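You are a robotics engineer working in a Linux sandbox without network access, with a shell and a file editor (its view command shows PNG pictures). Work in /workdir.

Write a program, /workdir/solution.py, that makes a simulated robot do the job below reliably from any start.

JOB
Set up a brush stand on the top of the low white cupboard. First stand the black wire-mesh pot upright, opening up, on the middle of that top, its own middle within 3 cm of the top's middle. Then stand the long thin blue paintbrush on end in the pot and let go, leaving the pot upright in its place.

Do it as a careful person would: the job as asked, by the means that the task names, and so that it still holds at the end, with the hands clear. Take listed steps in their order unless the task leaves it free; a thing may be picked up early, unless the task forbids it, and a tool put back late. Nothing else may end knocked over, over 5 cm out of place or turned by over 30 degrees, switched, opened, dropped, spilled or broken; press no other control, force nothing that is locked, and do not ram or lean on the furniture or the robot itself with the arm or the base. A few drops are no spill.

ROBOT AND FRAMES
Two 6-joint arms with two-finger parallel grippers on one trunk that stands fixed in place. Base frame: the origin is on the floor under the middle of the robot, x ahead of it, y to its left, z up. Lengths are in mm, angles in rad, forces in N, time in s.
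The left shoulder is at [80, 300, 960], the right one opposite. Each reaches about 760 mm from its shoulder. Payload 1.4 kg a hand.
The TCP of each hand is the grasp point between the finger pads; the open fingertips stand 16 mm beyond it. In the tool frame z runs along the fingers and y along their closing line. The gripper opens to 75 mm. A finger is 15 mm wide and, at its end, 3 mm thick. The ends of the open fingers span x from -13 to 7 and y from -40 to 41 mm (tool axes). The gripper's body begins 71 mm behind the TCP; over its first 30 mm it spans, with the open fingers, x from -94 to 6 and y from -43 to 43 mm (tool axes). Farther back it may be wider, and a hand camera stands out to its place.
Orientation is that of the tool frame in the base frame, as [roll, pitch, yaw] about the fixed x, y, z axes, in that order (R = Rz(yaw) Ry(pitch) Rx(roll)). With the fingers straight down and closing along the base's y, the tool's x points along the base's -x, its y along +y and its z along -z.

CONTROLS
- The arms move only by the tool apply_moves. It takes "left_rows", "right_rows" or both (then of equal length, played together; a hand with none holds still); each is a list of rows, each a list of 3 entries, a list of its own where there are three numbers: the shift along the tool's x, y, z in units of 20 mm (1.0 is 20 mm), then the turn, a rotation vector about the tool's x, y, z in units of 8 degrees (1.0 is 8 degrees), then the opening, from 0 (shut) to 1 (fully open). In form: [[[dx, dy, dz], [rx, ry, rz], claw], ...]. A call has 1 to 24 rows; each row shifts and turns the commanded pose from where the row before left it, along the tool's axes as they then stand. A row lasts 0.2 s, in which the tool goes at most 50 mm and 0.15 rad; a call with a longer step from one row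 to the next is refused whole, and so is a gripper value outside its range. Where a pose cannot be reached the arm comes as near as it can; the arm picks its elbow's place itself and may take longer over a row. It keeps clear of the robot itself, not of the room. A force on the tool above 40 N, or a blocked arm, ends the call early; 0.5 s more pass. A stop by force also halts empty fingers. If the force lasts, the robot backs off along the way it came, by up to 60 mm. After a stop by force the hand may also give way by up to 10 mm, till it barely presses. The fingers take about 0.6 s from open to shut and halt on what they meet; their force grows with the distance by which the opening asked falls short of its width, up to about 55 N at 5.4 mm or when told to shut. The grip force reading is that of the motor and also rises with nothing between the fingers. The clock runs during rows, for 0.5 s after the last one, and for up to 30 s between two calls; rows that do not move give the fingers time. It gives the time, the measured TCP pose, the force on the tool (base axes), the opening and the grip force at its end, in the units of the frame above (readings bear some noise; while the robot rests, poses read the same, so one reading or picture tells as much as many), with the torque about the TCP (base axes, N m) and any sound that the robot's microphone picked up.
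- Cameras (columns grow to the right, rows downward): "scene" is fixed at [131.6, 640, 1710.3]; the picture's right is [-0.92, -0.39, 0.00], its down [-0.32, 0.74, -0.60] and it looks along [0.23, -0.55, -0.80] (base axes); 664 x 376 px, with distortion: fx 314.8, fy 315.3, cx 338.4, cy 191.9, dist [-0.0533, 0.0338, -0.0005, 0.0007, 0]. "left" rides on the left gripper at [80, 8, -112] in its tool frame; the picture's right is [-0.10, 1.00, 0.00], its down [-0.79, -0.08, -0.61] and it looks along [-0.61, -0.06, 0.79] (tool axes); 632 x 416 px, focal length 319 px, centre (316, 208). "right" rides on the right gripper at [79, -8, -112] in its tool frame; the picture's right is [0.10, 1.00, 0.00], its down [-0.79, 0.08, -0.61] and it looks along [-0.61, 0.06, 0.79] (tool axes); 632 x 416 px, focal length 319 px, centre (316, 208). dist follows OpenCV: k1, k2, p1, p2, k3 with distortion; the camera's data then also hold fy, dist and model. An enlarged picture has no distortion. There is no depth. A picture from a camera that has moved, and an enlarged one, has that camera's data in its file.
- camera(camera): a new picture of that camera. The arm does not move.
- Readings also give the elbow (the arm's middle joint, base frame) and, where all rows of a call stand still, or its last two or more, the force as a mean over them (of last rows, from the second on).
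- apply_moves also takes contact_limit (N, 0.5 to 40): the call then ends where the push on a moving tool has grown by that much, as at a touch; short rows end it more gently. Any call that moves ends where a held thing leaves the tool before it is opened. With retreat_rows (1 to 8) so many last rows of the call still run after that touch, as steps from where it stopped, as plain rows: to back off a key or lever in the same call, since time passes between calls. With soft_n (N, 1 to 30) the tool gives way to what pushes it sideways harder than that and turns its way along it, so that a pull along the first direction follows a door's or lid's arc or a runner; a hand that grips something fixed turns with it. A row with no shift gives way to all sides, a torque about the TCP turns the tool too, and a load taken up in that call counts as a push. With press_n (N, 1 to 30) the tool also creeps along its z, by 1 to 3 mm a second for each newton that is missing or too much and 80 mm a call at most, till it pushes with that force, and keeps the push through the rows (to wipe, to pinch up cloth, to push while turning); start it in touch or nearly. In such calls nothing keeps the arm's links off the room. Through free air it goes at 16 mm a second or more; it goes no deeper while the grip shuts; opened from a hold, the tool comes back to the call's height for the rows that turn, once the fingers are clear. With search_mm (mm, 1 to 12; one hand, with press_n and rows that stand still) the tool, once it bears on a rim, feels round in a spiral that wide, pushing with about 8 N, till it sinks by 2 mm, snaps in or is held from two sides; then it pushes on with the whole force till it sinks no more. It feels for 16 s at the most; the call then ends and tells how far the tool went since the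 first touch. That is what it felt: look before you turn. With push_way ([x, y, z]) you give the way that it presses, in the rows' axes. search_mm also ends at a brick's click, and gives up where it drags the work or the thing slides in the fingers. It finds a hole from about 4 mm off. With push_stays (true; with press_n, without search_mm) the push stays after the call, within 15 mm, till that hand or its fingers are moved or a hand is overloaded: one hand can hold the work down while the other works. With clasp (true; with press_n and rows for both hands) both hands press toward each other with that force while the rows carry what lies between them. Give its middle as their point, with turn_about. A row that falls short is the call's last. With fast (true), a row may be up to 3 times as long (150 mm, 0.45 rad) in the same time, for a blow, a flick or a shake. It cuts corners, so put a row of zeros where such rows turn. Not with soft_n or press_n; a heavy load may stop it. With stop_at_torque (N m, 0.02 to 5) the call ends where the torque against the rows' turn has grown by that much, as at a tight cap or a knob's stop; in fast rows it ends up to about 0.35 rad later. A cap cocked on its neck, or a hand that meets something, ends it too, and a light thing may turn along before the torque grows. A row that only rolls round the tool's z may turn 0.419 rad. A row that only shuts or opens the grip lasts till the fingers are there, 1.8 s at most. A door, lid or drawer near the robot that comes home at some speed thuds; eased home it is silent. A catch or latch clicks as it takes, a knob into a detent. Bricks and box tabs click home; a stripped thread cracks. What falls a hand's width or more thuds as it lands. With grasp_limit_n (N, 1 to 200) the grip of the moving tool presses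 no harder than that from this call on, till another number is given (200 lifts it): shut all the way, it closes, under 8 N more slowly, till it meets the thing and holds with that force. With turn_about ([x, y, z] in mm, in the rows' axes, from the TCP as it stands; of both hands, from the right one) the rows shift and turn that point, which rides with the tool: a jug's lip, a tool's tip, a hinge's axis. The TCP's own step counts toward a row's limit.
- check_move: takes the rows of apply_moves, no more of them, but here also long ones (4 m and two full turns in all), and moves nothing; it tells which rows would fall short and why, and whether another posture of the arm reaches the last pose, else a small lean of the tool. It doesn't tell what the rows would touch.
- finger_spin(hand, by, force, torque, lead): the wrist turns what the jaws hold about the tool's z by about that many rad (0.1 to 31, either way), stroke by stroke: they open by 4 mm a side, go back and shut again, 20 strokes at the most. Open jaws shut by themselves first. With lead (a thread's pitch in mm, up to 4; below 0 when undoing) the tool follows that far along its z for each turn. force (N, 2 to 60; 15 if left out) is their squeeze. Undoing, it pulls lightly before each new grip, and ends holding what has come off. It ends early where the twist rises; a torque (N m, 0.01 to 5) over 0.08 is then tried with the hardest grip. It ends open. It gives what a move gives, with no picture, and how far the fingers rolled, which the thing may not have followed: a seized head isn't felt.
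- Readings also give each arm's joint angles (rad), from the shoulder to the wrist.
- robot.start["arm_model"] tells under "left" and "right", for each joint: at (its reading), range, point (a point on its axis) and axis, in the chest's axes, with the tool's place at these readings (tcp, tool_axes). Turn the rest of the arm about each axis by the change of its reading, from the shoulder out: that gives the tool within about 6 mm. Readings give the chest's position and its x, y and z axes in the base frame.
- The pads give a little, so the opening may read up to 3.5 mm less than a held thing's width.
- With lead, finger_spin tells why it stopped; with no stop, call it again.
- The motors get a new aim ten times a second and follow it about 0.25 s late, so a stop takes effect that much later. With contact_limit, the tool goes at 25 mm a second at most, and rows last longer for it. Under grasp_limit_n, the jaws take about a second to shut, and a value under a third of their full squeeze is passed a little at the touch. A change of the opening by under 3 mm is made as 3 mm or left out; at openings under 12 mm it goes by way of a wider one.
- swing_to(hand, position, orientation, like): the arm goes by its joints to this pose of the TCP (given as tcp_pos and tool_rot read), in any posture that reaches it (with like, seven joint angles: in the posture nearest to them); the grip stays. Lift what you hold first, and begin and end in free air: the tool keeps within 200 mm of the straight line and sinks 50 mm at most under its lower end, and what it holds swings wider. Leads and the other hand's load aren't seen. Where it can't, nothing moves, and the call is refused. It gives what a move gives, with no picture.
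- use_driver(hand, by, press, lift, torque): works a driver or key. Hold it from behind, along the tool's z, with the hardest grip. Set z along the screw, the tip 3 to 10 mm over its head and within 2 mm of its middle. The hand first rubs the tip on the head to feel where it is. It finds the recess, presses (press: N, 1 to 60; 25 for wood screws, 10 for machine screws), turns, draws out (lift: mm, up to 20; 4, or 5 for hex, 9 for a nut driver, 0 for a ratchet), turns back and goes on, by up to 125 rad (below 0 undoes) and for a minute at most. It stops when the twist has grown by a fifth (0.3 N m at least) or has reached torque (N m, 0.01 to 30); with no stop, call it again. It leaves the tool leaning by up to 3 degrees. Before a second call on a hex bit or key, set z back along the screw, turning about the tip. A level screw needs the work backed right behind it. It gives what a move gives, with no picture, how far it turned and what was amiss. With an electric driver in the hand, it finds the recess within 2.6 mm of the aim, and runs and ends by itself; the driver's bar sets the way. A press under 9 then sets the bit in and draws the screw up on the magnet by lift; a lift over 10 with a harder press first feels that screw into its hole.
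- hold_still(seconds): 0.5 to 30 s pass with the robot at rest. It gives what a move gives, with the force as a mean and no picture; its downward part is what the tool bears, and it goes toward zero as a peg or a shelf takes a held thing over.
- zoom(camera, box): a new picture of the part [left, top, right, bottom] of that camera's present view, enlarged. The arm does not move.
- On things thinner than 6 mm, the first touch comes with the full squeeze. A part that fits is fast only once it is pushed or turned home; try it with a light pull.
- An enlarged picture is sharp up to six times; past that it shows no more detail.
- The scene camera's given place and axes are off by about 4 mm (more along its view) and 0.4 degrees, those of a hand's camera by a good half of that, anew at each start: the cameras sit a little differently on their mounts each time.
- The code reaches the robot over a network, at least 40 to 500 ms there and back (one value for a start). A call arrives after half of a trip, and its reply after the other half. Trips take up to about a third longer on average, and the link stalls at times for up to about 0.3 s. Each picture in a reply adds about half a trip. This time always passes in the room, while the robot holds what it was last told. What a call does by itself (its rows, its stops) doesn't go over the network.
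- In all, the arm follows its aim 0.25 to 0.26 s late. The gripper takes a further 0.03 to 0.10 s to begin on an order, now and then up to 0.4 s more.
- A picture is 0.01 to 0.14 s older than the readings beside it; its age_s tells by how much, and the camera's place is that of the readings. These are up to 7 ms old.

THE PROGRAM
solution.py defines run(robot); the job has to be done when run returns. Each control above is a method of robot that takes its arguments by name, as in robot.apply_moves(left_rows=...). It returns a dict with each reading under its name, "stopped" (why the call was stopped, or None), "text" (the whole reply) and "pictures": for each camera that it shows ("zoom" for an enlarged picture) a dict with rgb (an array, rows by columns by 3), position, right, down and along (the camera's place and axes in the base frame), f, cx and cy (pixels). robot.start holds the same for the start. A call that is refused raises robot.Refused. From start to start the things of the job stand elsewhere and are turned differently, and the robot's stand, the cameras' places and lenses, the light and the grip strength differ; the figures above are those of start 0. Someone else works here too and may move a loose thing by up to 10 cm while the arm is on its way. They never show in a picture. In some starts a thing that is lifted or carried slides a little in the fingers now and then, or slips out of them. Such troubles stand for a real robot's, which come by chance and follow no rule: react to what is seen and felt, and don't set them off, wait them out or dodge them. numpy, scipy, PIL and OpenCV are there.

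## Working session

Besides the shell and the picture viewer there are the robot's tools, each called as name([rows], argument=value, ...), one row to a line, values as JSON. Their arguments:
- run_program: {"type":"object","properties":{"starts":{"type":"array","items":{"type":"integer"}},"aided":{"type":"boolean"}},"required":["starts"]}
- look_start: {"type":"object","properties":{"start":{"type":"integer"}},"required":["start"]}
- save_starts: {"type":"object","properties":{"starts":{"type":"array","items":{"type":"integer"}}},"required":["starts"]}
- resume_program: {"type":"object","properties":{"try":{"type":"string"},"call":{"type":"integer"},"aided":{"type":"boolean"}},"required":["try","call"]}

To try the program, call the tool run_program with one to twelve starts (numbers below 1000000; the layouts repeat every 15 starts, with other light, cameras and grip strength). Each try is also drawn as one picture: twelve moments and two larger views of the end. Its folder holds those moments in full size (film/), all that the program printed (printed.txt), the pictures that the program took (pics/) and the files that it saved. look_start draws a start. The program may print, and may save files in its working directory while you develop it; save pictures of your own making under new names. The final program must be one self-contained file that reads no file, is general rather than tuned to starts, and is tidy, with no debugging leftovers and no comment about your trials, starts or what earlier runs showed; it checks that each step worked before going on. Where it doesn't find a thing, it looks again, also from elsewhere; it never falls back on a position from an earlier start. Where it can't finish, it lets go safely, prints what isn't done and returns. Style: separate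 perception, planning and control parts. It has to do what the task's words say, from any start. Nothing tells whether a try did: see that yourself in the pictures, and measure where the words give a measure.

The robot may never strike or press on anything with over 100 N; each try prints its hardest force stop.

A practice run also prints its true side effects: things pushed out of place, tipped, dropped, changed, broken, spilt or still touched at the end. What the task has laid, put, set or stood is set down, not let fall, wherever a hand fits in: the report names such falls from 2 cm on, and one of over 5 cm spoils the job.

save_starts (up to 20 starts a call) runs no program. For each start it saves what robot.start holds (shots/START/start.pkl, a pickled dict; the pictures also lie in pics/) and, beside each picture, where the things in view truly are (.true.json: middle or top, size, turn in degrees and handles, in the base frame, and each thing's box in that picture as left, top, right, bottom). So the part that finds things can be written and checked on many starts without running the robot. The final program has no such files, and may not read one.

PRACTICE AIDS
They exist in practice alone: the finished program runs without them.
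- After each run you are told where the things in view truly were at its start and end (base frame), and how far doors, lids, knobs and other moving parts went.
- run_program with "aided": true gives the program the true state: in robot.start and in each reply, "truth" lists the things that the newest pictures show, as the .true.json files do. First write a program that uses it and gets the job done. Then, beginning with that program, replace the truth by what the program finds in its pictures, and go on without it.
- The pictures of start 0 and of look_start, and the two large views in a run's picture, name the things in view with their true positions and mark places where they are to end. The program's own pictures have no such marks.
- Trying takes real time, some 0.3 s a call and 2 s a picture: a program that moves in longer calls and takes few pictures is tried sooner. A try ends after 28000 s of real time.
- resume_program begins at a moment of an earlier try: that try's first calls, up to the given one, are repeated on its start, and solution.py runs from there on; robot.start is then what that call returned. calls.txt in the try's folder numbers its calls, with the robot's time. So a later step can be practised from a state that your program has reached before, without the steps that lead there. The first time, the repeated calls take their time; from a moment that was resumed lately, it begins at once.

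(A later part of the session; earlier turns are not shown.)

```bash
cd /workdir; ls; cat dev/build.sh; wc -l src/*; cat src/00_head.py src/10_view.py
```

```text
dev
pics
runs
shots
solution.py
src
start0
#!/bin/bash
# dev build keeps the DEV lines; "final" drops them
cd /workdir
if [ "$1" = final ]; then cat src/*.py | grep -v '# DEV$' > solution.py; else cat src/*.py dev/tail.py > solution.py; fi
python -c "import ast,sys; ast.parse(open('/workdir/solution.py').read())" && wc -l solution.py
   61 src/00_head.py
  127 src/10_view.py
  154 src/20_pot.py
  117 src/30_brush.py
  272 src/40_plan.py
  153 src/50_control.py
  367 src/60_job.py
 1251 total
"""Set up a brush stand: mesh pot on the middle of the cupboard's top, paintbrush on end in it.

Lengths are in mm and angles in rad; places are in the base frame unless said otherwise.
The file has four parts: perception, planning, control, and the job that ties them together.
"""
from copy import copy
from dataclasses import dataclass

import cv2
import numpy as np
from scipy import ndimage
from scipy.optimize import least_squares
from scipy.spatial.transform import Rotation

# Sizes of the things.
TOP_Z, TOP_LENGTH, TOP_DEPTH, DOOR_THICKNESS = 800.0, 800.0, 400.0, 20.0
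POT_RADIUS, POT_HEIGHT, POT_FLOOR, RIM_HEIGHT, MESH_RADIUS = 40.0, 98.0, 4.0, 7.0, 38.5
BRUSH_LENGTH, BRUSH_RADIUS, BRUSH_BELLY = 225.0, 4.5, 140.0
# Distances from the handle's end and the widths there: of the blue handle, of the brown bristles.
BRUSH_PROFILE = (([-1, 1, 45, 138, 165, 168], [0, 2.5, 5.5, 8.7, 6.5, 0]),
                 ([195, 198, 206, 225], [0, 5.0, 6.5, 1.0]))
FINGERTIP = 16.0

UP = np.array([0.0, 0.0, 1.0])
FLAT = np.array([1.0, 1.0, 0.0])
deg = np.radians


def unit(v):
    return v / np.linalg.norm(v, axis=-1, keepdims=True)


def heading(angle):
    return np.array([np.cos(angle), np.sin(angle), 0.0])


def bearing(v):
    return float(np.arctan2(v[1], v[0]))


def wrap(angle):
    return (angle + np.pi) % (2 * np.pi) - np.pi


def turn(rotation_vector):
    return Rotation.from_rotvec(rotation_vector).as_matrix()


def turn_between(a, b):
    """Rotation vector, in a's own axes, that takes orientation a to b."""
    return Rotation.from_matrix(a.T @ b).as_rotvec()


def flat_distance(a, b):
    return float(np.linalg.norm((a - b) * FLAT))


def segment_distance(points, a, b):
    share = np.clip((points - a) @ (b - a) / max((b - a) @ (b - a), 1e-9), 0.0, 1.0)
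    return np.linalg.norm(points - a - np.multiply.outer(share, b - a), axis=-1)


# ---------------------------------------------------------------------------------------------
# Perception
# ---------------------------------------------------------------------------------------------

# How far a camera's given pose may put a thing off in height and in lean.
HEIGHT_SLACK, HAND_TILT_SLACK, SCENE_TILT_SLACK = 12.0, 0.05, 0.005


class View:
    """One picture with its camera."""

    def __init__(self, picture):
        self.rgb = np.asarray(picture["rgb"], np.float32)
        self.position = np.array(picture["position"], float)
        self.axes = Rotation.from_matrix(
            [picture["right"], picture["down"], picture["along"]]).as_matrix()
        self.focal = np.array([picture["f"], picture.get("fy", picture["f"])], float)
        self.centre = np.array([picture["cx"], picture["cy"]], float)
        self.dist = np.array(picture.get("dist", np.zeros(5)), float)
        self.size = np.array(self.rgb.shape[1::-1])
        self.grey = cv2.GaussianBlur(self.rgb.mean(axis=2), (0, 0), 0.7)
        self.white = float(np.percentile(self.grey, 85))

    def project(self, points):
        local = (points - self.position) @ self.axes.T
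        xy = local[..., :2] / np.maximum(local[..., 2:], 1.0)
        if self.dist.any():
            k1, k2, p1, p2, k3 = self.dist
            x, y = xy[..., 0], xy[..., 1]
            r2 = np.minimum(x * x + y * y, 3.0)
            gain = 1 + r2 * (k1 + r2 * (k2 + r2 * k3))
            xy = np.stack([x * gain + 2 * p1 * x * y + p2 * (r2 + 2 * x * x),
                           y * gain + 2 * p2 * x * y + p1 * (r2 + 2 * y * y)], axis=-1)
        return xy * self.focal + self.centre

    def rays(self, pixels):
        xy = (np.asarray(pixels, float) - self.centre) / self.focal
        if self.dist.any():
            xy = cv2.undistortPoints(xy.reshape(-1, 1, 2), np.eye(3), self.dist).reshape(xy.shape)
        return unit(np.concatenate([xy, np.ones_like(xy[..., :1])], axis=-1) @ self.axes)

    def on_plane(self, pixels, point, normal=UP):
        """Where the rays through these pixels meet a plane."""
        rays = self.rays(pixels)
        return self.position + rays * ((point - self.position) @ normal / (rays @ normal))[..., None]

    def onto_top(self, point):
        """The point, moved along its line of sight to the height of the cupboard's top."""
        return self.position + (point - self.position) * (TOP_Z - self.position[2]) / (point[2] - self.position[2])

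    def aligned(self, seen, known):
        """This view with its camera so placed that the pot it has seen stands upright on the known one."""
        level = turn(np.cross(seen.axis, UP))
        view = copy(self)
        view.position, view.axes = known.mouth + level @ (self.position - seen.mouth), self.axes @ level.T
        return view

    def pixels_per_mm(self, point):
        return self.focal[0] / max((point - self.position) @ self.axes[2], 50.0)

    def shows(self, pixels, margin=0):
        return ((pixels >= margin) & (pixels <= self.size - 1 - margin)).all(axis=-1)

    @staticmethod
    def sample(image, pixels):
        """Values of an image at these pixels; NaN outside of it."""
        return ndimage.map_coordinates(image, [pixels[..., 1], pixels[..., 0]], order=1, cval=np.nan)


@dataclass
class Top:
    """The cupboard's top; its yaw is the heading from its front edge to its back edge."""
    middle: np.ndarray
    yaw: float

    def point(self, back, left):
        return (self.middle + np.multiply.outer(back, heading(self.yaw))
                + np.multiply.outer(left, heading(self.yaw + np.pi / 2)))

    def margin(self, points):
        """How far the points lie inside of the top's edges."""
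        offset = points - self.middle
        return np.minimum(TOP_DEPTH / 2 - abs(offset @ heading(self.yaw)),
                          TOP_LENGTH / 2 - abs(offset @ heading(self.yaw + np.pi / 2)))

    def grid(self, step):
        back, left = np.meshgrid(np.arange(-TOP_DEPTH / 2, TOP_DEPTH / 2, step),
                                 np.arange(-TOP_LENGTH / 2, TOP_LENGTH / 2, step))
        return self.point(back.ravel(), left.ravel())


def find_top(view):
    """Match the outline of the top, which is brighter than all round it, in a view from above."""
    step = 2.0
    depth, length = round((TOP_DEPTH + DOOR_THICKNESS) / step), round(TOP_LENGTH / step)
    backs, lefts = np.arange(100.0, 1000.0, step), np.arange(-800.0, 800.0, step)
    log_grey = np.log(view.grey + 8)

    def match(yaw, height_error=0.0):
        frame = Top(UP * (TOP_Z + height_error), yaw)
        plan = view.sample(log_grey, view.project(frame.point(*np.meshgrid(backs, lefts, indexing="ij"))))
        sums = []
        for axis, span in ((0, length), (1, depth)):
            rise = np.nan_to_num(ndimage.gaussian_filter1d(plan, 1.5, axis=axis, order=1))
            rise = 0.6 * np.tanh(rise / 0.02) + 0.4 * np.tanh(rise / 0.08)
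            sums.append(np.cumsum(rise, axis=1 - axis))
        across = sums[0][:, length:] - sums[0][:, :-length]
        along = sums[1][depth:] - sums[1][:-depth]
        score = (across[:-depth] - across[depth:]) / length + (along[:, :-length] - along[:, length:]) / depth
        score = ndimage.gaussian_filter(score, 1.0)
        i, j = np.unravel_index(score.argmax(), score.shape)
        middle = frame.point(backs[i] + DOOR_THICKNESS + TOP_DEPTH / 2, lefts[j] + TOP_LENGTH / 2)
        return score[i, j] / 4, Top(view.onto_top(middle), yaw)

    _, rough = max((match(yaw) for yaw in deg(np.arange(-15, 15.1, 1.5))), key=lambda m: m[0])
    score, top = max((match(rough.yaw + deg(turned), error) for turned in (-1.0, -0.5, 0.0, 0.5, 1.0)
                      for error in np.arange(-24.0, 33.0, 8.0)), key=lambda m: m[0])
    return top if score > 0.3 else None


def find_clutter(view, top):
    """Places on the top that something darker stands on or hides."""
    places = top.grid(10.0)
    grey = view.sample(view.grey, view.project(places))
    return places[np.nan_to_num(grey, nan=np.inf) < 0.55 * np.nanmedian(grey)]
```

```bash
cd /workdir; cat src/20_pot.py src/30_brush.py
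```

```text
@dataclass
class Pot:
    foot: np.ndarray
    axis: np.ndarray
    score: float = 1.0

    @property
    def mouth(self):
        return self.foot + self.axis * POT_HEIGHT

    @property
    def middle(self):
        return self.foot + self.axis * POT_HEIGHT / 2


def pot_outline(feet, axis, eye, count, rim_only=False):
    """Points on the outline of pots, or of their solid rims alone: lower arc, upper arc and both sides.

    Returns the points, the outline's direction at them and the way out of the pot, each as
    an array of pots by 3 * count points.
    """
    bottom, side_radius = (POT_HEIGHT - RIM_HEIGHT, POT_RADIUS) if rim_only else (0.0, MESH_RADIUS)
    sight = eye - feet
    height = (sight @ axis)[:, None]
    toward = sight - height * axis
    limit = np.arccos(np.minimum(POT_RADIUS / np.linalg.norm(toward, axis=1), 0.99))[:, None]
    toward = unit(toward)
    span = np.linspace(-1, 1, count)
    near, far = span * limit, np.pi + span * (np.pi - limit)
    angles = np.hstack([np.where(height < bottom, far, near), np.where(height > POT_HEIGHT, far, near),
                        np.repeat([-1.0, 1.0], count // 2) * limit])[..., None]
    wall = np.tile(bottom + np.linspace(0.3, 0.7, count // 2) * (POT_HEIGHT - bottom), 2)
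    levels = np.r_[np.full(count, bottom), np.full(count, POT_HEIGHT), wall][:, None]
    radii = np.repeat([POT_RADIUS, POT_RADIUS, side_radius], count)[:, None]
    ends = np.repeat([-1.0, 1.0, 0.0], count)[:, None]
    radial = np.cos(angles) * toward[:, None] + np.sin(angles) * np.cross(axis, toward)[:, None]
    points = feet[:, None] + (radii - 0.7 * abs(ends)) * radial + (levels - 0.7 * ends) * axis
    tangents = np.where(ends == 0, axis, np.cross(axis, radial))
    outward = unit(np.cross(tangents, points - eye))
    outward *= np.sign(np.sum(outward * (radial + ends * axis), axis=-1, keepdims=True))
    return points + 0.8 * abs(ends) * outward, tangents, outward


def search_pot(view, feet, step, keep):
    """The few of these places at which an upright pot best explains the picture."""
    reach = view.pixels_per_mm(feet.mean(axis=0)) * step
    kernel = np.ones((2 * int(reach / 2) + 1,) * 2, np.uint8)
    darkest = np.log(cv2.erode(view.grey, kernel) + 8)
    smooth = np.log(cv2.GaussianBlur(view.grey, (0, 0), max(reach / 4, 0.3)) + 8)
    scores = []
    for chunk in np.array_split(feet, len(feet) // 4000 + 1):
        points, _, outward = pot_outline(chunk, UP, view.position, 14)
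        inner = view.sample(darkest, view.project(points - 2.0 * outward))
        outer = view.sample(smooth, view.project(points + (step + 1.5) * outward))
        contrast = np.nan_to_num(np.clip(outer - inner, -0.2, 1.0)).reshape(-1, 3, 14).mean(axis=2)
        scores.append(contrast @ [1.0, 1.0, 0.6] + contrast[:, :2].min(axis=1))
    scores = np.concatenate(scores)
    best = []
    for _ in range(keep):
        best.append(feet[scores.argmax()])
        scores[np.linalg.norm(feet - best[-1], axis=1) < 4 * step] = -np.inf
    return best


def outline_edges(view, pot, reach, rim_only):
    """Look across the pot's outline, so many pixels each way, for the step from dark to bright."""
    points, tangents, outward = (a[0] for a in pot_outline(pot.foot[None], pot.axis, view.position, 40, rim_only))
    pixels = view.project(points)
    along = unit(view.project(points + tangents) - pixels)
    normals = along[:, ::-1] * [1, -1]
    normals *= np.sign(np.sum(normals * (view.project(points + outward) - pixels), axis=1))[:, None]
    width = max(1.5 * view.pixels_per_mm(pot.middle), 1.5)
    pad = int(2 * width + 1)
    offsets = np.arange(-2 * int(reach) - pad, 2 * int(reach) + pad + 1) / 2
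    grid = (pixels[:, None, None] + offsets[:, None, None] * normals[:, None, None]
            + np.linspace(-width, width, 5)[:, None] * along[:, None, None])
    profile = view.sample(view.grey, grid).mean(axis=2)
    mean = ndimage.uniform_filter1d(np.nan_to_num(profile), pad, axis=1)
    outer, inner = (np.roll(mean, s * (pad // 2 + 1), axis=1)[:, pad:-pad] for s in (-1, 1))
    rise = ndimage.gaussian_filter1d(np.nan_to_num(profile), 2.0, axis=1, order=1)[:, pad:-pad]
    offsets = offsets[pad:-pad]
    pick = (np.maximum(rise, 0) * np.maximum(outer - inner, 0) * np.exp(-(offsets / reach) ** 2)).argmax(axis=1)
    rows = np.arange(len(pick))
    seen = np.isfinite(profile).all(axis=1) & (outer.max(axis=1) > 0.3 * view.white)
    found = seen & (inner[rows, pick] < 0.8 * outer[rows, pick])
    return pixels + offsets[pick, None] * normals, normals, seen, found


def fit_pot(view, pot, tilt_slack, rim_only=False):
    """Refine a pot's pose on its outline. The slack tells how far its lean may be off.

    Its score is the share of the outline in view that the picture bears out.
    """
    def posed(x):
        return Pot(pot.mouth + x[:3] - POT_HEIGHT * (axis := turn([*x[3:], 0]) @ pot.axis), axis)

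    def misses(x):
        guess = posed(x)
        points = pot_outline(guess.foot[None], guess.axis, view.position, 40, rim_only)[0][0]
        return np.sum((view.project(points) - edges) * normals, axis=1)

    def residuals(x):
        miss = misses(x)[found] / noise
        return np.r_[np.sign(miss) * np.sqrt(np.log1p(miss ** 2)), x[2] / HEIGHT_SLACK, x[3:] / tilt_slack]

    scale = view.pixels_per_mm(pot.middle)
    x = np.zeros(5)
    for reach in (7.0, 5.0, 3.5, 2.0, 2.0):
        noise = max(0.25 * reach * scale, 0.5)
        edges, normals, seen, found = outline_edges(view, posed(x), max(reach * scale, 2.0), rim_only)
        if found.sum() < 20:
            return Pot(pot.foot, pot.axis, 0.0)
        x = least_squares(residuals, x, x_scale=[1, 1, 1, 0.02, 0.02], max_nfev=15).x
    fitted = posed(x)
    agree = found & (abs(misses(x)) < max(1.2 * scale, 0.8))
    fitted.score = agree.mean() if rim_only else agree.sum() / max(seen.sum(), 50)
    return fitted


def find_pot(view, feet, step, tilt_slack, least_score):
    """The upright pot near one of these places, or None."""
    fits = [fit_pot(view, Pot(foot, UP), tilt_slack) for foot in search_pot(view, feet, step, 3)]
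    best = max(fits, key=lambda pot: pot.score)
    print("   pot", np.round(best.foot, 1), np.degrees(best.axis[:2]).round(1), [round(float(f.score), 2) for f in fits])  # DEV
    return best if best.score >= least_score else None


def find_pot_by_hand(view, foot, radius):
    """As a hand's camera sees it, whose height and lean are less sure than the scene camera's."""
    step = 4.0 if radius < 80 else 5.0
    feet = places_round(foot, radius, np.arange(-30.0, 31.0, step + 1), step)
    return find_pot(view, feet, step, HAND_TILT_SLACK, 0.8)


def find_pot_by_rim(view, pot):
    """The pot from close by, where little more than its rim shows; None if it has been moved."""
    fits = [fit_pot(view, Pot(foot, pot.axis), HAND_TILT_SLACK, rim_only=True)
            for foot in places_round(pot.foot, 14.0, [0.0], 7.0)]
    best = max(fits, key=lambda fit: fit.score)
    print("   rim", np.round(best.foot, 1), np.degrees(best.axis[:2]).round(1), [round(float(f.score), 2) for f in fits])  # DEV
    return best if best.score >= 0.72 and np.linalg.norm(best.mouth - pot.mouth) < 25.0 else None


def find_pot_in_scene(view, feet, least_score):
    """Where on the top the scene camera sees the pot's foot, or None."""
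    pot = find_pot(view, feet, 4.0, SCENE_TILT_SLACK, least_score)
    return None if pot is None else view.onto_top(pot.foot)


def places_round(point, radius, heights, step):
    side = np.arange(-radius, radius + 1, step)
    offsets = np.stack(np.meshgrid(side, side, heights), axis=-1).reshape(-1, 3)
    return point + offsets[np.hypot(offsets[:, 0], offsets[:, 1]) <= radius]


@dataclass
class Brush:
    """A brush by the end of its handle and the direction from there to its bristles."""
    end: np.ndarray
    axis: np.ndarray

    def at(self, distance):
        return self.end + np.multiply.outer(distance, self.axis)

    @property
    def middle(self):
        return self.at(BRUSH_LENGTH / 2)

    def distance(self, points):
        return segment_distance(points, self.end, self.at(BRUSH_LENGTH))


def tints(view):
    """How blue and how brown each pixel is, with the light's own colour taken out."""
    light = np.median(view.rgb[view.grey >= 0.6 * view.white], axis=0)
    red, green, blue = cv2.GaussianBlur(view.rgb / (light + 1e-3), (0, 0), 0.7).transpose(2, 0, 1)
    level = red + blue + 0.25
    return (blue - red) / level, np.minimum(red - blue, 3 * (green - blue)) / level


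def blue_line(view, blue, point, normal, radius):
    """The line in a plane, near the point, along which most blue pixels lie; or None."""
    pixels = np.argwhere(blue > 0.1)[:, ::-1]
    if len(pixels) < 12:
        return None
    points = view.on_plane(pixels, point, normal)
    points = points[np.linalg.norm(points - point, axis=1) < radius]
    if len(points) < 12:
        return None
    pairs = points[np.random.default_rng(0).integers(len(points), size=(300, 2))]
    pairs = pairs[np.linalg.norm(pairs[:, 0] - pairs[:, 1], axis=1) > 25.0]
    if not len(pairs):
        return None

    def near(centre, direction):
        return np.linalg.norm(np.cross(points - centre, direction), axis=1) < 1.5 * BRUSH_RADIUS

    centre, direction = max(((a, unit(b - a)) for a, b in pairs), key=lambda line: near(*line).sum())
    for _ in range(3):
        close = points[near(centre, direction)]
        centre = close.mean(axis=0)
        direction = np.linalg.svd(close - centre, full_matrices=False)[2][0]
    return centre, direction


def find_brush(view, point, normal, radius, depth_slack=0.0):
    """The brush in the plane through the point, within the radius of it; or None.

    Its line comes from the blue pixels. Its place on the line, the way it points and, within
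    the slack, its distance come from the widths of the handle and the bristles along the line.
    """
    blue, brown = tints(view)
    line = blue_line(view, blue, point, normal, radius)
    if line is None:
        return None
    centre, direction = line
    along, across = np.arange(-BRUSH_LENGTH, BRUSH_LENGTH + 1), np.arange(-8, 8.1, 0.5)
    strip = view.project(centre + along[:, None, None] * direction
                         + across[:, None] * np.cross(normal, direction))
    cover = np.nan_to_num([np.clip((view.sample(tint, strip) - 0.05) / 0.2, 0, 1) for tint in (blue, brown)])
    widths = 0.5 * np.maximum(cover - cover[..., [0, -1]].max(axis=2, keepdims=True), 0).sum(axis=2)
    lit = np.nan_to_num(view.sample(view.grey, strip)).mean(axis=1) > 0.35 * view.white
    seen = view.shows(strip[:, len(across) // 2], 1) & (lit | (widths.max(axis=0) > 1.5))
    measured = np.sqrt(widths) * seen
    if (widths[0] > 1).sum() < 45:
        return None

    distance = abs((centre - view.position) @ normal)
    ends = np.arange(-BRUSH_LENGTH, 30.0)

    def match(sign, depth_error):
        scale = 1 + depth_error / distance
        places = (sign * along - ends[:, None]) / scale
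        model = np.sqrt([np.interp(places, *profile, left=0, right=0) for profile in BRUSH_PROFILE]) * seen
        fit = np.einsum("cen,cn->e", model, measured) / np.sqrt(
            np.einsum("cen,cen->e", model, model) * np.sum(measured ** 2) + 1e-6)
        end = centre + sign * ends[fit.argmax()] * direction
        return (fit.max() - 0.002 * (depth_error / max(depth_slack, 1.0)) ** 2,
                Brush(view.position + (end - view.position) / scale, sign * direction))

    errors = np.arange(-2 * depth_slack, 2 * depth_slack + 1, 2.0)
    score, brush = max((match(sign, error) for sign in (1, -1) for error in errors), key=lambda m: m[0])
    print("   brush", brush.middle.round(1), brush.axis.round(2), round(score, 3), (widths > 1).sum(axis=1), "depth", round((brush.end - point) @ normal, 1))  # DEV
    return brush if score > 0.8 else None


def brush_sighting(view, pot):
    """Where a blue line passes the pot's mouth and its floor, across the line of sight; or None.

    Gives the normal of the plane that holds the line and the camera, and that plane's distances
    from the middle of the mouth and of the floor.
    """
    facing = unit((view.position - pot.mouth) * FLAT)
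    line = blue_line(view, tints(view)[0], pot.mouth, facing, 110.0)
    if line is None:
        return None
    centre, direction = line
    normal = unit(np.cross(direction, centre - view.position))
    offsets = (centre - np.array([pot.mouth, pot.foot])) @ normal
    return (normal, offsets) if (abs(offsets) < POT_RADIUS + 10).all() else None


def brush_is_inside(sighting, other):
    """Whether two sightings from different sides agree on a brush that stands in the pot."""
    if sighting is None or other is None:
        return False
    normals, offsets = zip(sighting, other)
    places = np.linalg.lstsq(np.array(normals)[:, :2], np.array(offsets), rcond=0.15)[0]
    print("   inside", places.T.round(1).tolist())  # DEV
    return bool((np.linalg.norm(places, axis=0) < POT_RADIUS + np.array([8.0, 20.0])).all())
```

```bash
cd /workdir; cat src/40_plan.py src/50_control.py
```

```text
# ---------------------------------------------------------------------------------------------
# Planning
# ---------------------------------------------------------------------------------------------

TRAVEL_Z = TOP_Z + POT_HEIGHT + 50.0
POT_HOVER, POT_LIFT, BRUSH_HOVER = 40.0, 24.0, 45.0
PINCH_OFFSET, PINCH_DEPTH = 36.0, 4.0
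HAND_CAMERA = np.array([80.0, 0.0, -112.0])


@dataclass
class Pose:
    position: np.ndarray
    axes: np.ndarray

    def shifted(self, offset):
        return Pose(self.position + offset, self.axes)

    def place(self, points):
        """From the tool frame to the base frame."""
        return self.position + points @ self.axes.T

    def carrying(self, held):
        return Brush(self.place(held.end), self.axes @ held.axis)

    def holding(self, brush):
        """The brush in the tool frame."""
        return Brush(self.axes.T @ (brush.end - self.position), self.axes.T @ brush.axis)


def tool_axes(azimuth, tilt):
    """Fingers raised by the tilt from straight down toward the azimuth, closing across it."""
    return turn(UP * azimuth) @ turn([0, -tilt, 0]) @ np.diag([-1.0, 1.0, -1.0])


class Kinematics:
    """One arm's joints and reach."""

    def __init__(self, start, side):
        model = start["arm_model"][side]
        origin, chest = np.array(start["chest position"]), np.array(start["chest axes"])
        self.moving = np.linalg.norm(model["axis"], axis=1) > 0
        self.home = np.array(model["at"])[self.moving]
        self.limits = np.array(model["range"])[self.moving].T
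        self.pivots = origin + np.array(model["point"])[self.moving] @ chest
        self.directions = unit(np.array(model["axis"])[self.moving] @ chest)
        self.tool = Pose(origin + np.array(model["tcp"]) @ chest,
                         Rotation.from_matrix((np.array(model["tool_axes"]) @ chest).T).as_matrix())
        self.base = self.pivots[0] * FLAT

    def forward(self, joints):
        """The tool's pose, and each joint's pivot and direction."""
        rotation, shift, pivots, directions = np.eye(3), np.zeros(3), [], []
        steps = turn(self.directions * (joints - self.home)[:, None])
        for pivot, direction, step in zip(self.pivots, self.directions, steps):
            pivots.append(rotation @ pivot + shift)
            directions.append(rotation @ direction)
            shift = shift + rotation @ (pivot - step @ pivot)
            rotation = rotation @ step
        pose = Pose(rotation @ self.tool.position + shift, rotation @ self.tool.axes)
        return pose, np.array(pivots), np.array(directions)

    def solve(self, pose, seed=None, margin=0.0):
        """Joint angles for the pose, or as near to it as they go, and by how much they miss it."""
        joints = (self.home if seed is None else seed).copy()
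        for _ in range(60):
            reached, pivots, directions = self.forward(joints)
            miss = np.r_[pose.position - reached.position,
                         200 * reached.axes @ turn_between(reached.axes, pose.axes)]
            if np.linalg.norm(miss) < 0.05:
                break
            jacobian = np.hstack([np.cross(directions, reached.position - pivots), 200 * directions])
            step = np.linalg.solve(jacobian @ jacobian.T + 100 * np.eye(len(joints)), jacobian @ miss)
            joints = np.clip(joints + step * min(1.0, 0.3 / abs(step).max()),
                             self.limits[0] + margin, self.limits[1] - margin)
        return joints, float(np.linalg.norm(miss))

    def reaches(self, *poses):
        """With room to spare: the soft arm must be sent somewhat beyond where it is to go."""
        return all(np.linalg.norm(pose.place(HAND_CAMERA) - self.pivots[1]) > 110.0
                   and self.solve(pose.shifted(10.0 * (self.outward(pose.position) + UP)), margin=deg(6))[1] < 1.0
                   for pose in poses)

    def first_reached(self, poses):
        return next((pose for pose in poses if self.reaches(pose)), None)

    def azimuth(self, point):
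        return bearing(point - self.base)

    def outward(self, point):
        return heading(self.azimuth(point))

    def polar(self, azimuth, radius, z, tilt):
        return Pose(self.base + radius * heading(azimuth) + z * UP, tool_axes(azimuth, tilt))


def rest_pose(arm):
    return arm.polar(0.0, 240.0, TRAVEL_Z + 20.0, deg(10))


def folded_pose(arm, azimuth):
    """Drawn in so far that the arm can swing round without sweeping over the cupboard."""
    return arm.polar(azimuth, 200.0, 1050.0, deg(35))


def look_pose(arm, place):
    """From where the hand's camera sees all of a pot at this place, or None."""
    return arm.first_reached(
        Pose(place * FLAT - (50.0 + 2.3 * tilt) * arm.outward(place) + UP * (TRAVEL_Z + 20.0),
             tool_axes(arm.azimuth(place), deg(tilt))) for tilt in (35, 25, 15, 45, 5, 55))


def watch_pose(arm, place):
    """From where the other hand's camera sees both the pot and a brush held over it."""
    azimuth = arm.azimuth(place - np.array([0.0, 60.0, 0.0]))
    return Pose(place * FLAT - 200.0 * heading(azimuth) + UP * (TOP_Z + 320.0), tool_axes(azimuth, deg(30)))


def raised_pose(arm, pose):
    """Over this pose at the height for travel, tilted outward and drawn in as the reach needs."""
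    outward = arm.outward(pose.position)
    position = pose.position * FLAT + UP * max(TRAVEL_Z, pose.position[2])
    return arm.first_reached(Pose(position - back * outward, turn(deg(tilt) * np.cross(outward, UP)) @ pose.axes)
                             for back in (0.0, 30.0, 60.0) for tilt in (0, 8, 16, 24)) or Pose(position, pose.axes)


def pinch_pose(arm, pot, tilt):
    """One finger in the pot and one outside, on the rim at the arm's right."""
    azimuth = arm.azimuth(pot.mouth)
    return Pose(pot.mouth - PINCH_OFFSET * heading(azimuth + np.pi / 2) - PINCH_DEPTH * pot.axis,
                tool_axes(azimuth, tilt))


def plan_pinch_tilt(arm, pot, shift):
    """The steepest hand with which the arm reaches the pot both here and shifted, or None."""
    for tilt in deg(np.arange(46, 71, 4)):
        pinches = [pinch_pose(arm, Pot(pot.foot + offset, UP), tilt) for offset in (0.0, shift)]
        if arm.reaches(*pinches, *(pinch.shifted(UP * (POT_HOVER + 5.0)) for pinch in pinches)):
            return tilt
    return None


def hand_is_clear(pose, pot):
    """Whether the half-open hand at this pose keeps off the pot."""
    slices = [(-13, 7, 22, 16), (-40, 7, 32, -13), (-67, 7, 42, -42), (-94, 7, 55, -71), (-94, 95, 55, -100)]
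    points = pose.place(np.array([[x, y, z] for low, high, half, z in slices
                                  for x in np.linspace(low, high, 7) for y in np.linspace(-half, half, 5)]))
    beside = np.linalg.norm((points - pot.foot) * FLAT, axis=1) > POT_RADIUS + 18.0
    return bool((beside | (points[:, 2] > TOP_Z + POT_HEIGHT + 10.0)).all())


@dataclass
class Grasp:
    """A way to take the lying brush: so far from its handle's end, with the hand so tilted.

    With sense 1 the handle lies on the camera's side, which puts it down when the hand comes level.
    """
    distance: float
    tilt: float
    sense: int

    def pose(self, arm, brush):
        point = brush.at(self.distance)
        fingers = tool_axes(arm.azimuth(point), self.tilt)[:, 2]
        closing = unit(np.cross(self.sense * brush.axis, fingers))
        return Pose(point - (FINGERTIP - BRUSH_RADIUS) * fingers,
                    np.column_stack([np.cross(closing, fingers), closing, fingers]))

    def works(self, arm, brush, pot):
        pose = self.pose(arm, brush)
        return hand_is_clear(pose, pot) and arm.reaches(pose.shifted(UP * BRUSH_HOVER), pose)


def upright_pose(arm, held, end, lean):
    """The pose that puts the held brush's end there, leaning so much away from the arm."""
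    axes = tool_axes(arm.azimuth(end), np.pi / 2 - lean + np.arctan2(held.axis[2], -held.axis[0]))
    return Pose(end - axes @ held.end, axes)


@dataclass
class Insertion:
    """The poses by which the held brush goes into the pot."""
    before: Pose
    over: Pose
    inside: Pose
    standing: Pose


def plan_insertion(arm, held, pot):
    """Enter nearly upright, then lean the brush the way that it will rest; None if out of reach."""
    outward, floor = arm.outward(pot.mouth), pot.mouth - UP * (POT_HEIGHT - POT_FLOOR)
    if held.end[0] < POT_HEIGHT + 15.0 or abs(np.arctan2(held.axis[2], -held.axis[0])) > deg(35):
        return None
    for entry in deg([10, 5, 0, -5]):
        before, over = (upright_pose(arm, held, pot.mouth + 35.0 * UP - back * outward, entry) for back in (90, 0))
        if not arm.reaches(over, before):
            continue
        for lean in deg([26, 22, 18, 14, 10, 5]):
            back = outward * np.tan(lean) * 42.0
            inside = upright_pose(arm, held, pot.mouth - 35.0 * UP - back / 4, (entry + lean) / 2)
            standing = upright_pose(arm, held, floor - back, lean)
            over_rim = standing.place(np.array([7.0, 0.0, FINGERTIP]))[2] - pot.mouth[2]
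            if over_rim > 15.0 and standing.axes[2, 2] < 0.1 and arm.reaches(standing, inside):
                return Insertion(before, over, inside, standing)
    return None


def plan_direct_grasp(arm, brush, pot):
    """A grasp from which the brush can go straight into the pot, or None."""
    for tilt in deg(np.arange(0, 21, 5)):
        for distance in BRUSH_BELLY + np.array([0.0, -8.0, 10.0]):
            grasp = Grasp(distance, tilt, 1)
            if grasp.works(arm, brush, pot) and plan_insertion(arm, grasp.pose(arm, brush).holding(brush), pot):
                return grasp
    return None


def plan_any_grasp(arm, brush, pot, top):
    """A grasp that will do for laying the brush elsewhere, or None."""
    grasps = [Grasp(distance, deg(tilt), sense) for distance in (120.0, 145.0, 90.0, 60.0, 175.0, 35.0)
              for tilt in range(0, 46, 5) for sense in (1, -1) if top.margin(brush.at(distance)) > -10.0]
    grasps.sort(key=lambda grasp: grasp.tilt + abs(grasp.distance - 120.0) / 200.0)
    return next((grasp for grasp in grasps if grasp.works(arm, brush, pot)), None)


def plan_laying(arm, held, near, pot, top, clutter):
    """A pose that lays the held brush on a free, handy part of the top near a place; or None."""
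    sense = 1 if held.axis[0] < 0 else -1
    level = turn([0, -np.arctan2(sense * held.axis[2], -sense * held.axis[0]), 0])
    options = []
    for middle in top.grid(40.0) + UP * BRUSH_RADIUS:
        for roll in deg([-90, -45, 0, 45, 90]):
            axis = heading(arm.azimuth(middle) + roll)
            brush = Brush(middle - axis * BRUSH_LENGTH / 2, axis)
            if (top.margin(brush.at(np.array([0.0, BRUSH_LENGTH]))).min() > 25.0
                    and brush.distance(np.array([top.middle, pot.foot])).min() > POT_RADIUS + 50.0
                    and flat_distance(middle, arm.base) < 430.0):
                crowding = np.sum(brush.distance(clutter) < 30.0)
                options.append((flat_distance(middle, near) + 20.0 * crowding, brush))
    for _, brush in sorted(options, key=lambda option: option[0]):
        axes = tool_axes(bearing(sense * brush.axis), 0.0) @ level
        pose = Pose(brush.end - axes @ held.end, axes)
        if (hand_is_clear(pose, pot) and arm.reaches(pose, pose.shifted(UP * BRUSH_HOVER))
                and Grasp(BRUSH_BELLY, deg(5), 1).works(arm, brush, pot)):
            return pose
    return None


def poses_between(start, goal, step):
    """Poses along the straight line from start to goal, at most a step apart."""
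    shift, rotation = goal.position - start.position, turn_between(start.axes, goal.axes)
    count = int(max(np.linalg.norm(shift), 300.0 * np.linalg.norm(rotation)) / step) + 1
    return [Pose(start.position + share * shift, start.axes @ turn(share * rotation))
            for share in np.linspace(0, 1, count + 1)]


def line_path(arm, joints, goal, step):
    """Joint angles that take the tool along a straight line."""
    path = [joints]
    for pose in poses_between(arm.forward(joints)[0], goal, step)[1:]:
        path.append(arm.solve(pose, path[-1], deg(1.5))[0])
    return path


def joint_path(arm, joints, goal):
    """Joint angles that all turn evenly, so that the wrist never winds past its stops."""
    last = arm.solve(goal, margin=deg(1.5))[0]
    length = np.linalg.norm(goal.position - arm.forward(joints)[0].position)
    count = int(max(length / 25.0, abs(last - joints).max() / 0.1)) + 2
    return list(np.linspace(joints, last, count + 1))


# ---------------------------------------------------------------------------------------------
# Control
# ---------------------------------------------------------------------------------------------

FULL_OPENING, GRIP_FORCE = 75.0, 25.0
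ROW_SHIFT, ROW_TURN, ROWS_PER_CALL = 20.0, deg(8), 24
# How far each joint's aim has to lead it before friction lets it follow.
JOINT_SLACK = deg([0.18, 0.65, 0.5, 0.4, 0.25, 0.28])


class Setback(Exception):
    """A step did not work; the job takes stock and tries again."""


class Arm:
    """Moves one arm from where its readings say it is, and works its gripper and camera."""

    def __init__(self, robot, side):
        self.robot, self.side, self.reading = robot, side, robot.start
        self.model = Kinematics(robot.start, side)
        self.opening = FULL_OPENING
        self.lead = np.zeros_like(JOINT_SLACK)

    @property
    def pose(self):
        return Pose(np.array(self.reading[f"{self.side}_tcp_pos"], float),
                    Rotation.from_euler("xyz", self.reading[f"{self.side}_tool_rot"]).as_matrix())

    @property
    def joints(self):
        return self.model.solve(self.pose, np.array(self.reading[f"{self.side}_joint angles"])[self.model.moving])[0]

    @property
    def height(self):
        return self.pose.position[2]

    @property
    def holds(self):
        return self.opening == 0 and self.reading[f"{self.side}_width"] > 1.0

    def look(self):
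        return View(self.robot.camera(camera=self.side)["pictures"][self.side])

    def follow(self, path, pressing=False, **options):
        """Go along these joint angles, taking up each joint's slack wherever it turns back.

        What a pressing move falls short by is remembered, and the next move takes that push off.
        """
        aims = [path[0] + self.lead]
        for before, joints in zip(path, path[1:]):
            self.lead = np.clip(self.lead + 6 * (joints - before), -JOINT_SLACK, JOINT_SLACK)
            aims.append(joints + self.lead)
        poses = [self.model.forward(aims[0])[0]]
        for aim in aims[1:]:
            poses += poses_between(poses[-1], self.model.forward(aim)[0], 42.0)[1:]
        rows = [[(a.axes.T @ (b.position - a.position) / ROW_SHIFT).tolist(),
                 (turn_between(a.axes, b.axes) / ROW_TURN).tolist(), self.opening / FULL_OPENING]
                for a, b in zip(poses, poses[1:])]
        self.lead = np.zeros_like(JOINT_SLACK)
        for first in range(0, len(rows), ROWS_PER_CALL):
            try:
                self.reading = self.robot.apply_moves(
                    **{f"{self.side}_rows": rows[first:first + ROWS_PER_CALL]}, **options)
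            except self.robot.Refused as refusal:
                raise Setback(f"a move was refused: {refusal}") from refusal
            dev_move(self, [self.model.forward(path[-1])[0]], aims[-1], first + ROWS_PER_CALL >= len(rows))  # DEV
            if self.reading["stopped"]:
                raise Setback(f"the {self.side} arm was stopped: {self.reading['stopped']}")
        self.lead = aims[-1] - self.joints
        if not pressing:
            self.lead = np.clip(self.lead, -JOINT_SLACK, JOINT_SLACK)

    def straight(self, pose, step, pressing=False):
        self.follow(line_path(self.model, self.joints, pose, step), pressing)

    def miss(self, pose):
        return float(np.linalg.norm(self.pose.position - pose.position))

    def is_at(self, pose):
        return self.miss(pose) < 15.0 and np.linalg.norm(turn_between(self.pose.axes, pose.axes)) < deg(6)

    def settle(self, pose, within):
        """Make up for what the soft joints fell short by."""
        for _ in range(3):
            if self.miss(pose) <= within:
                return
            self.straight(pose, 15.0)
        if self.miss(pose) > within + 12.0:
            raise Setback(f"the {self.side} hand did not get to its place")

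    def go(self, pose, step=25.0, within=15.0):
        self.straight(pose, step)
        self.settle(pose, within)

    def swing(self, pose, within=15.0):
        if not self.is_at(pose):
            self.follow(joint_path(self.model, self.joints, pose))
        self.settle(pose, within)

    def lift(self, distance):
        self.go(self.pose.shifted(UP * distance), 10.0, 6.0)

    def rise(self):
        """Up to the height for travel."""
        if self.height < TRAVEL_Z - 12.0:
            self.go(raised_pose(self.model, self.pose), 20.0, 10.0)

    def travel(self, pose, within=15.0):
        """Up, across and down, so as to pass over what stands on the top."""
        self.rise()
        if pose.position[2] < TRAVEL_Z - 12.0:
            self.swing(raised_pose(self.model, pose))
            self.go(pose, 20.0, within)
        else:
            self.swing(pose, within)

    def touch_down(self, pose, late=10.0):
        """Down to the pose, and so much farther at most, till the hand stops following.

        The push makes the soft arm creep sideways, so it ends by going back over the pose.
        """
        if self.height > pose.position[2] + 10.0:
            self.straight(pose.shifted(UP * 7.0), 8.0)
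        stalls = 0
        while self.height > pose.position[2] - late and stalls < (1 if self.height < pose.position[2] + 4.0 else 2):
            before = self.pose
            drift = (pose.position - before.position) * FLAT / 2
            self.straight(before.shifted(drift - 6.0 * (1 + stalls) * UP), 15.0, pressing=True)
            stalls = stalls + 1 if before.position[2] - self.height < 1.5 else 0
        self.straight(pose.shifted(UP * (self.height - pose.position[2])), 5.0)

    def grip(self, opening):
        self.opening = opening
        self.follow([self.joints] * 2, grasp_limit_n=GRIP_FORCE)


class SceneCamera:
    def __init__(self, robot):
        self.robot = robot
        self.first = View(robot.start["pictures"]["scene"])

    def look(self):
        return View(self.robot.camera(camera="scene")["pictures"]["scene"])

    def zoom(self, points):
        """An enlarged view of the part of the picture that holds these points."""
        pixels = self.first.project(points)
        low = np.clip(pixels.min(axis=0) - 12, 0, self.first.size - 60)
        high = np.clip(pixels.max(axis=0) + 12, low + 60, self.first.size)
        box = [int(edge) for edge in (*low, *high)]
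        return View(self.robot.zoom(camera="scene", box=box)["pictures"]["zoom"])
```

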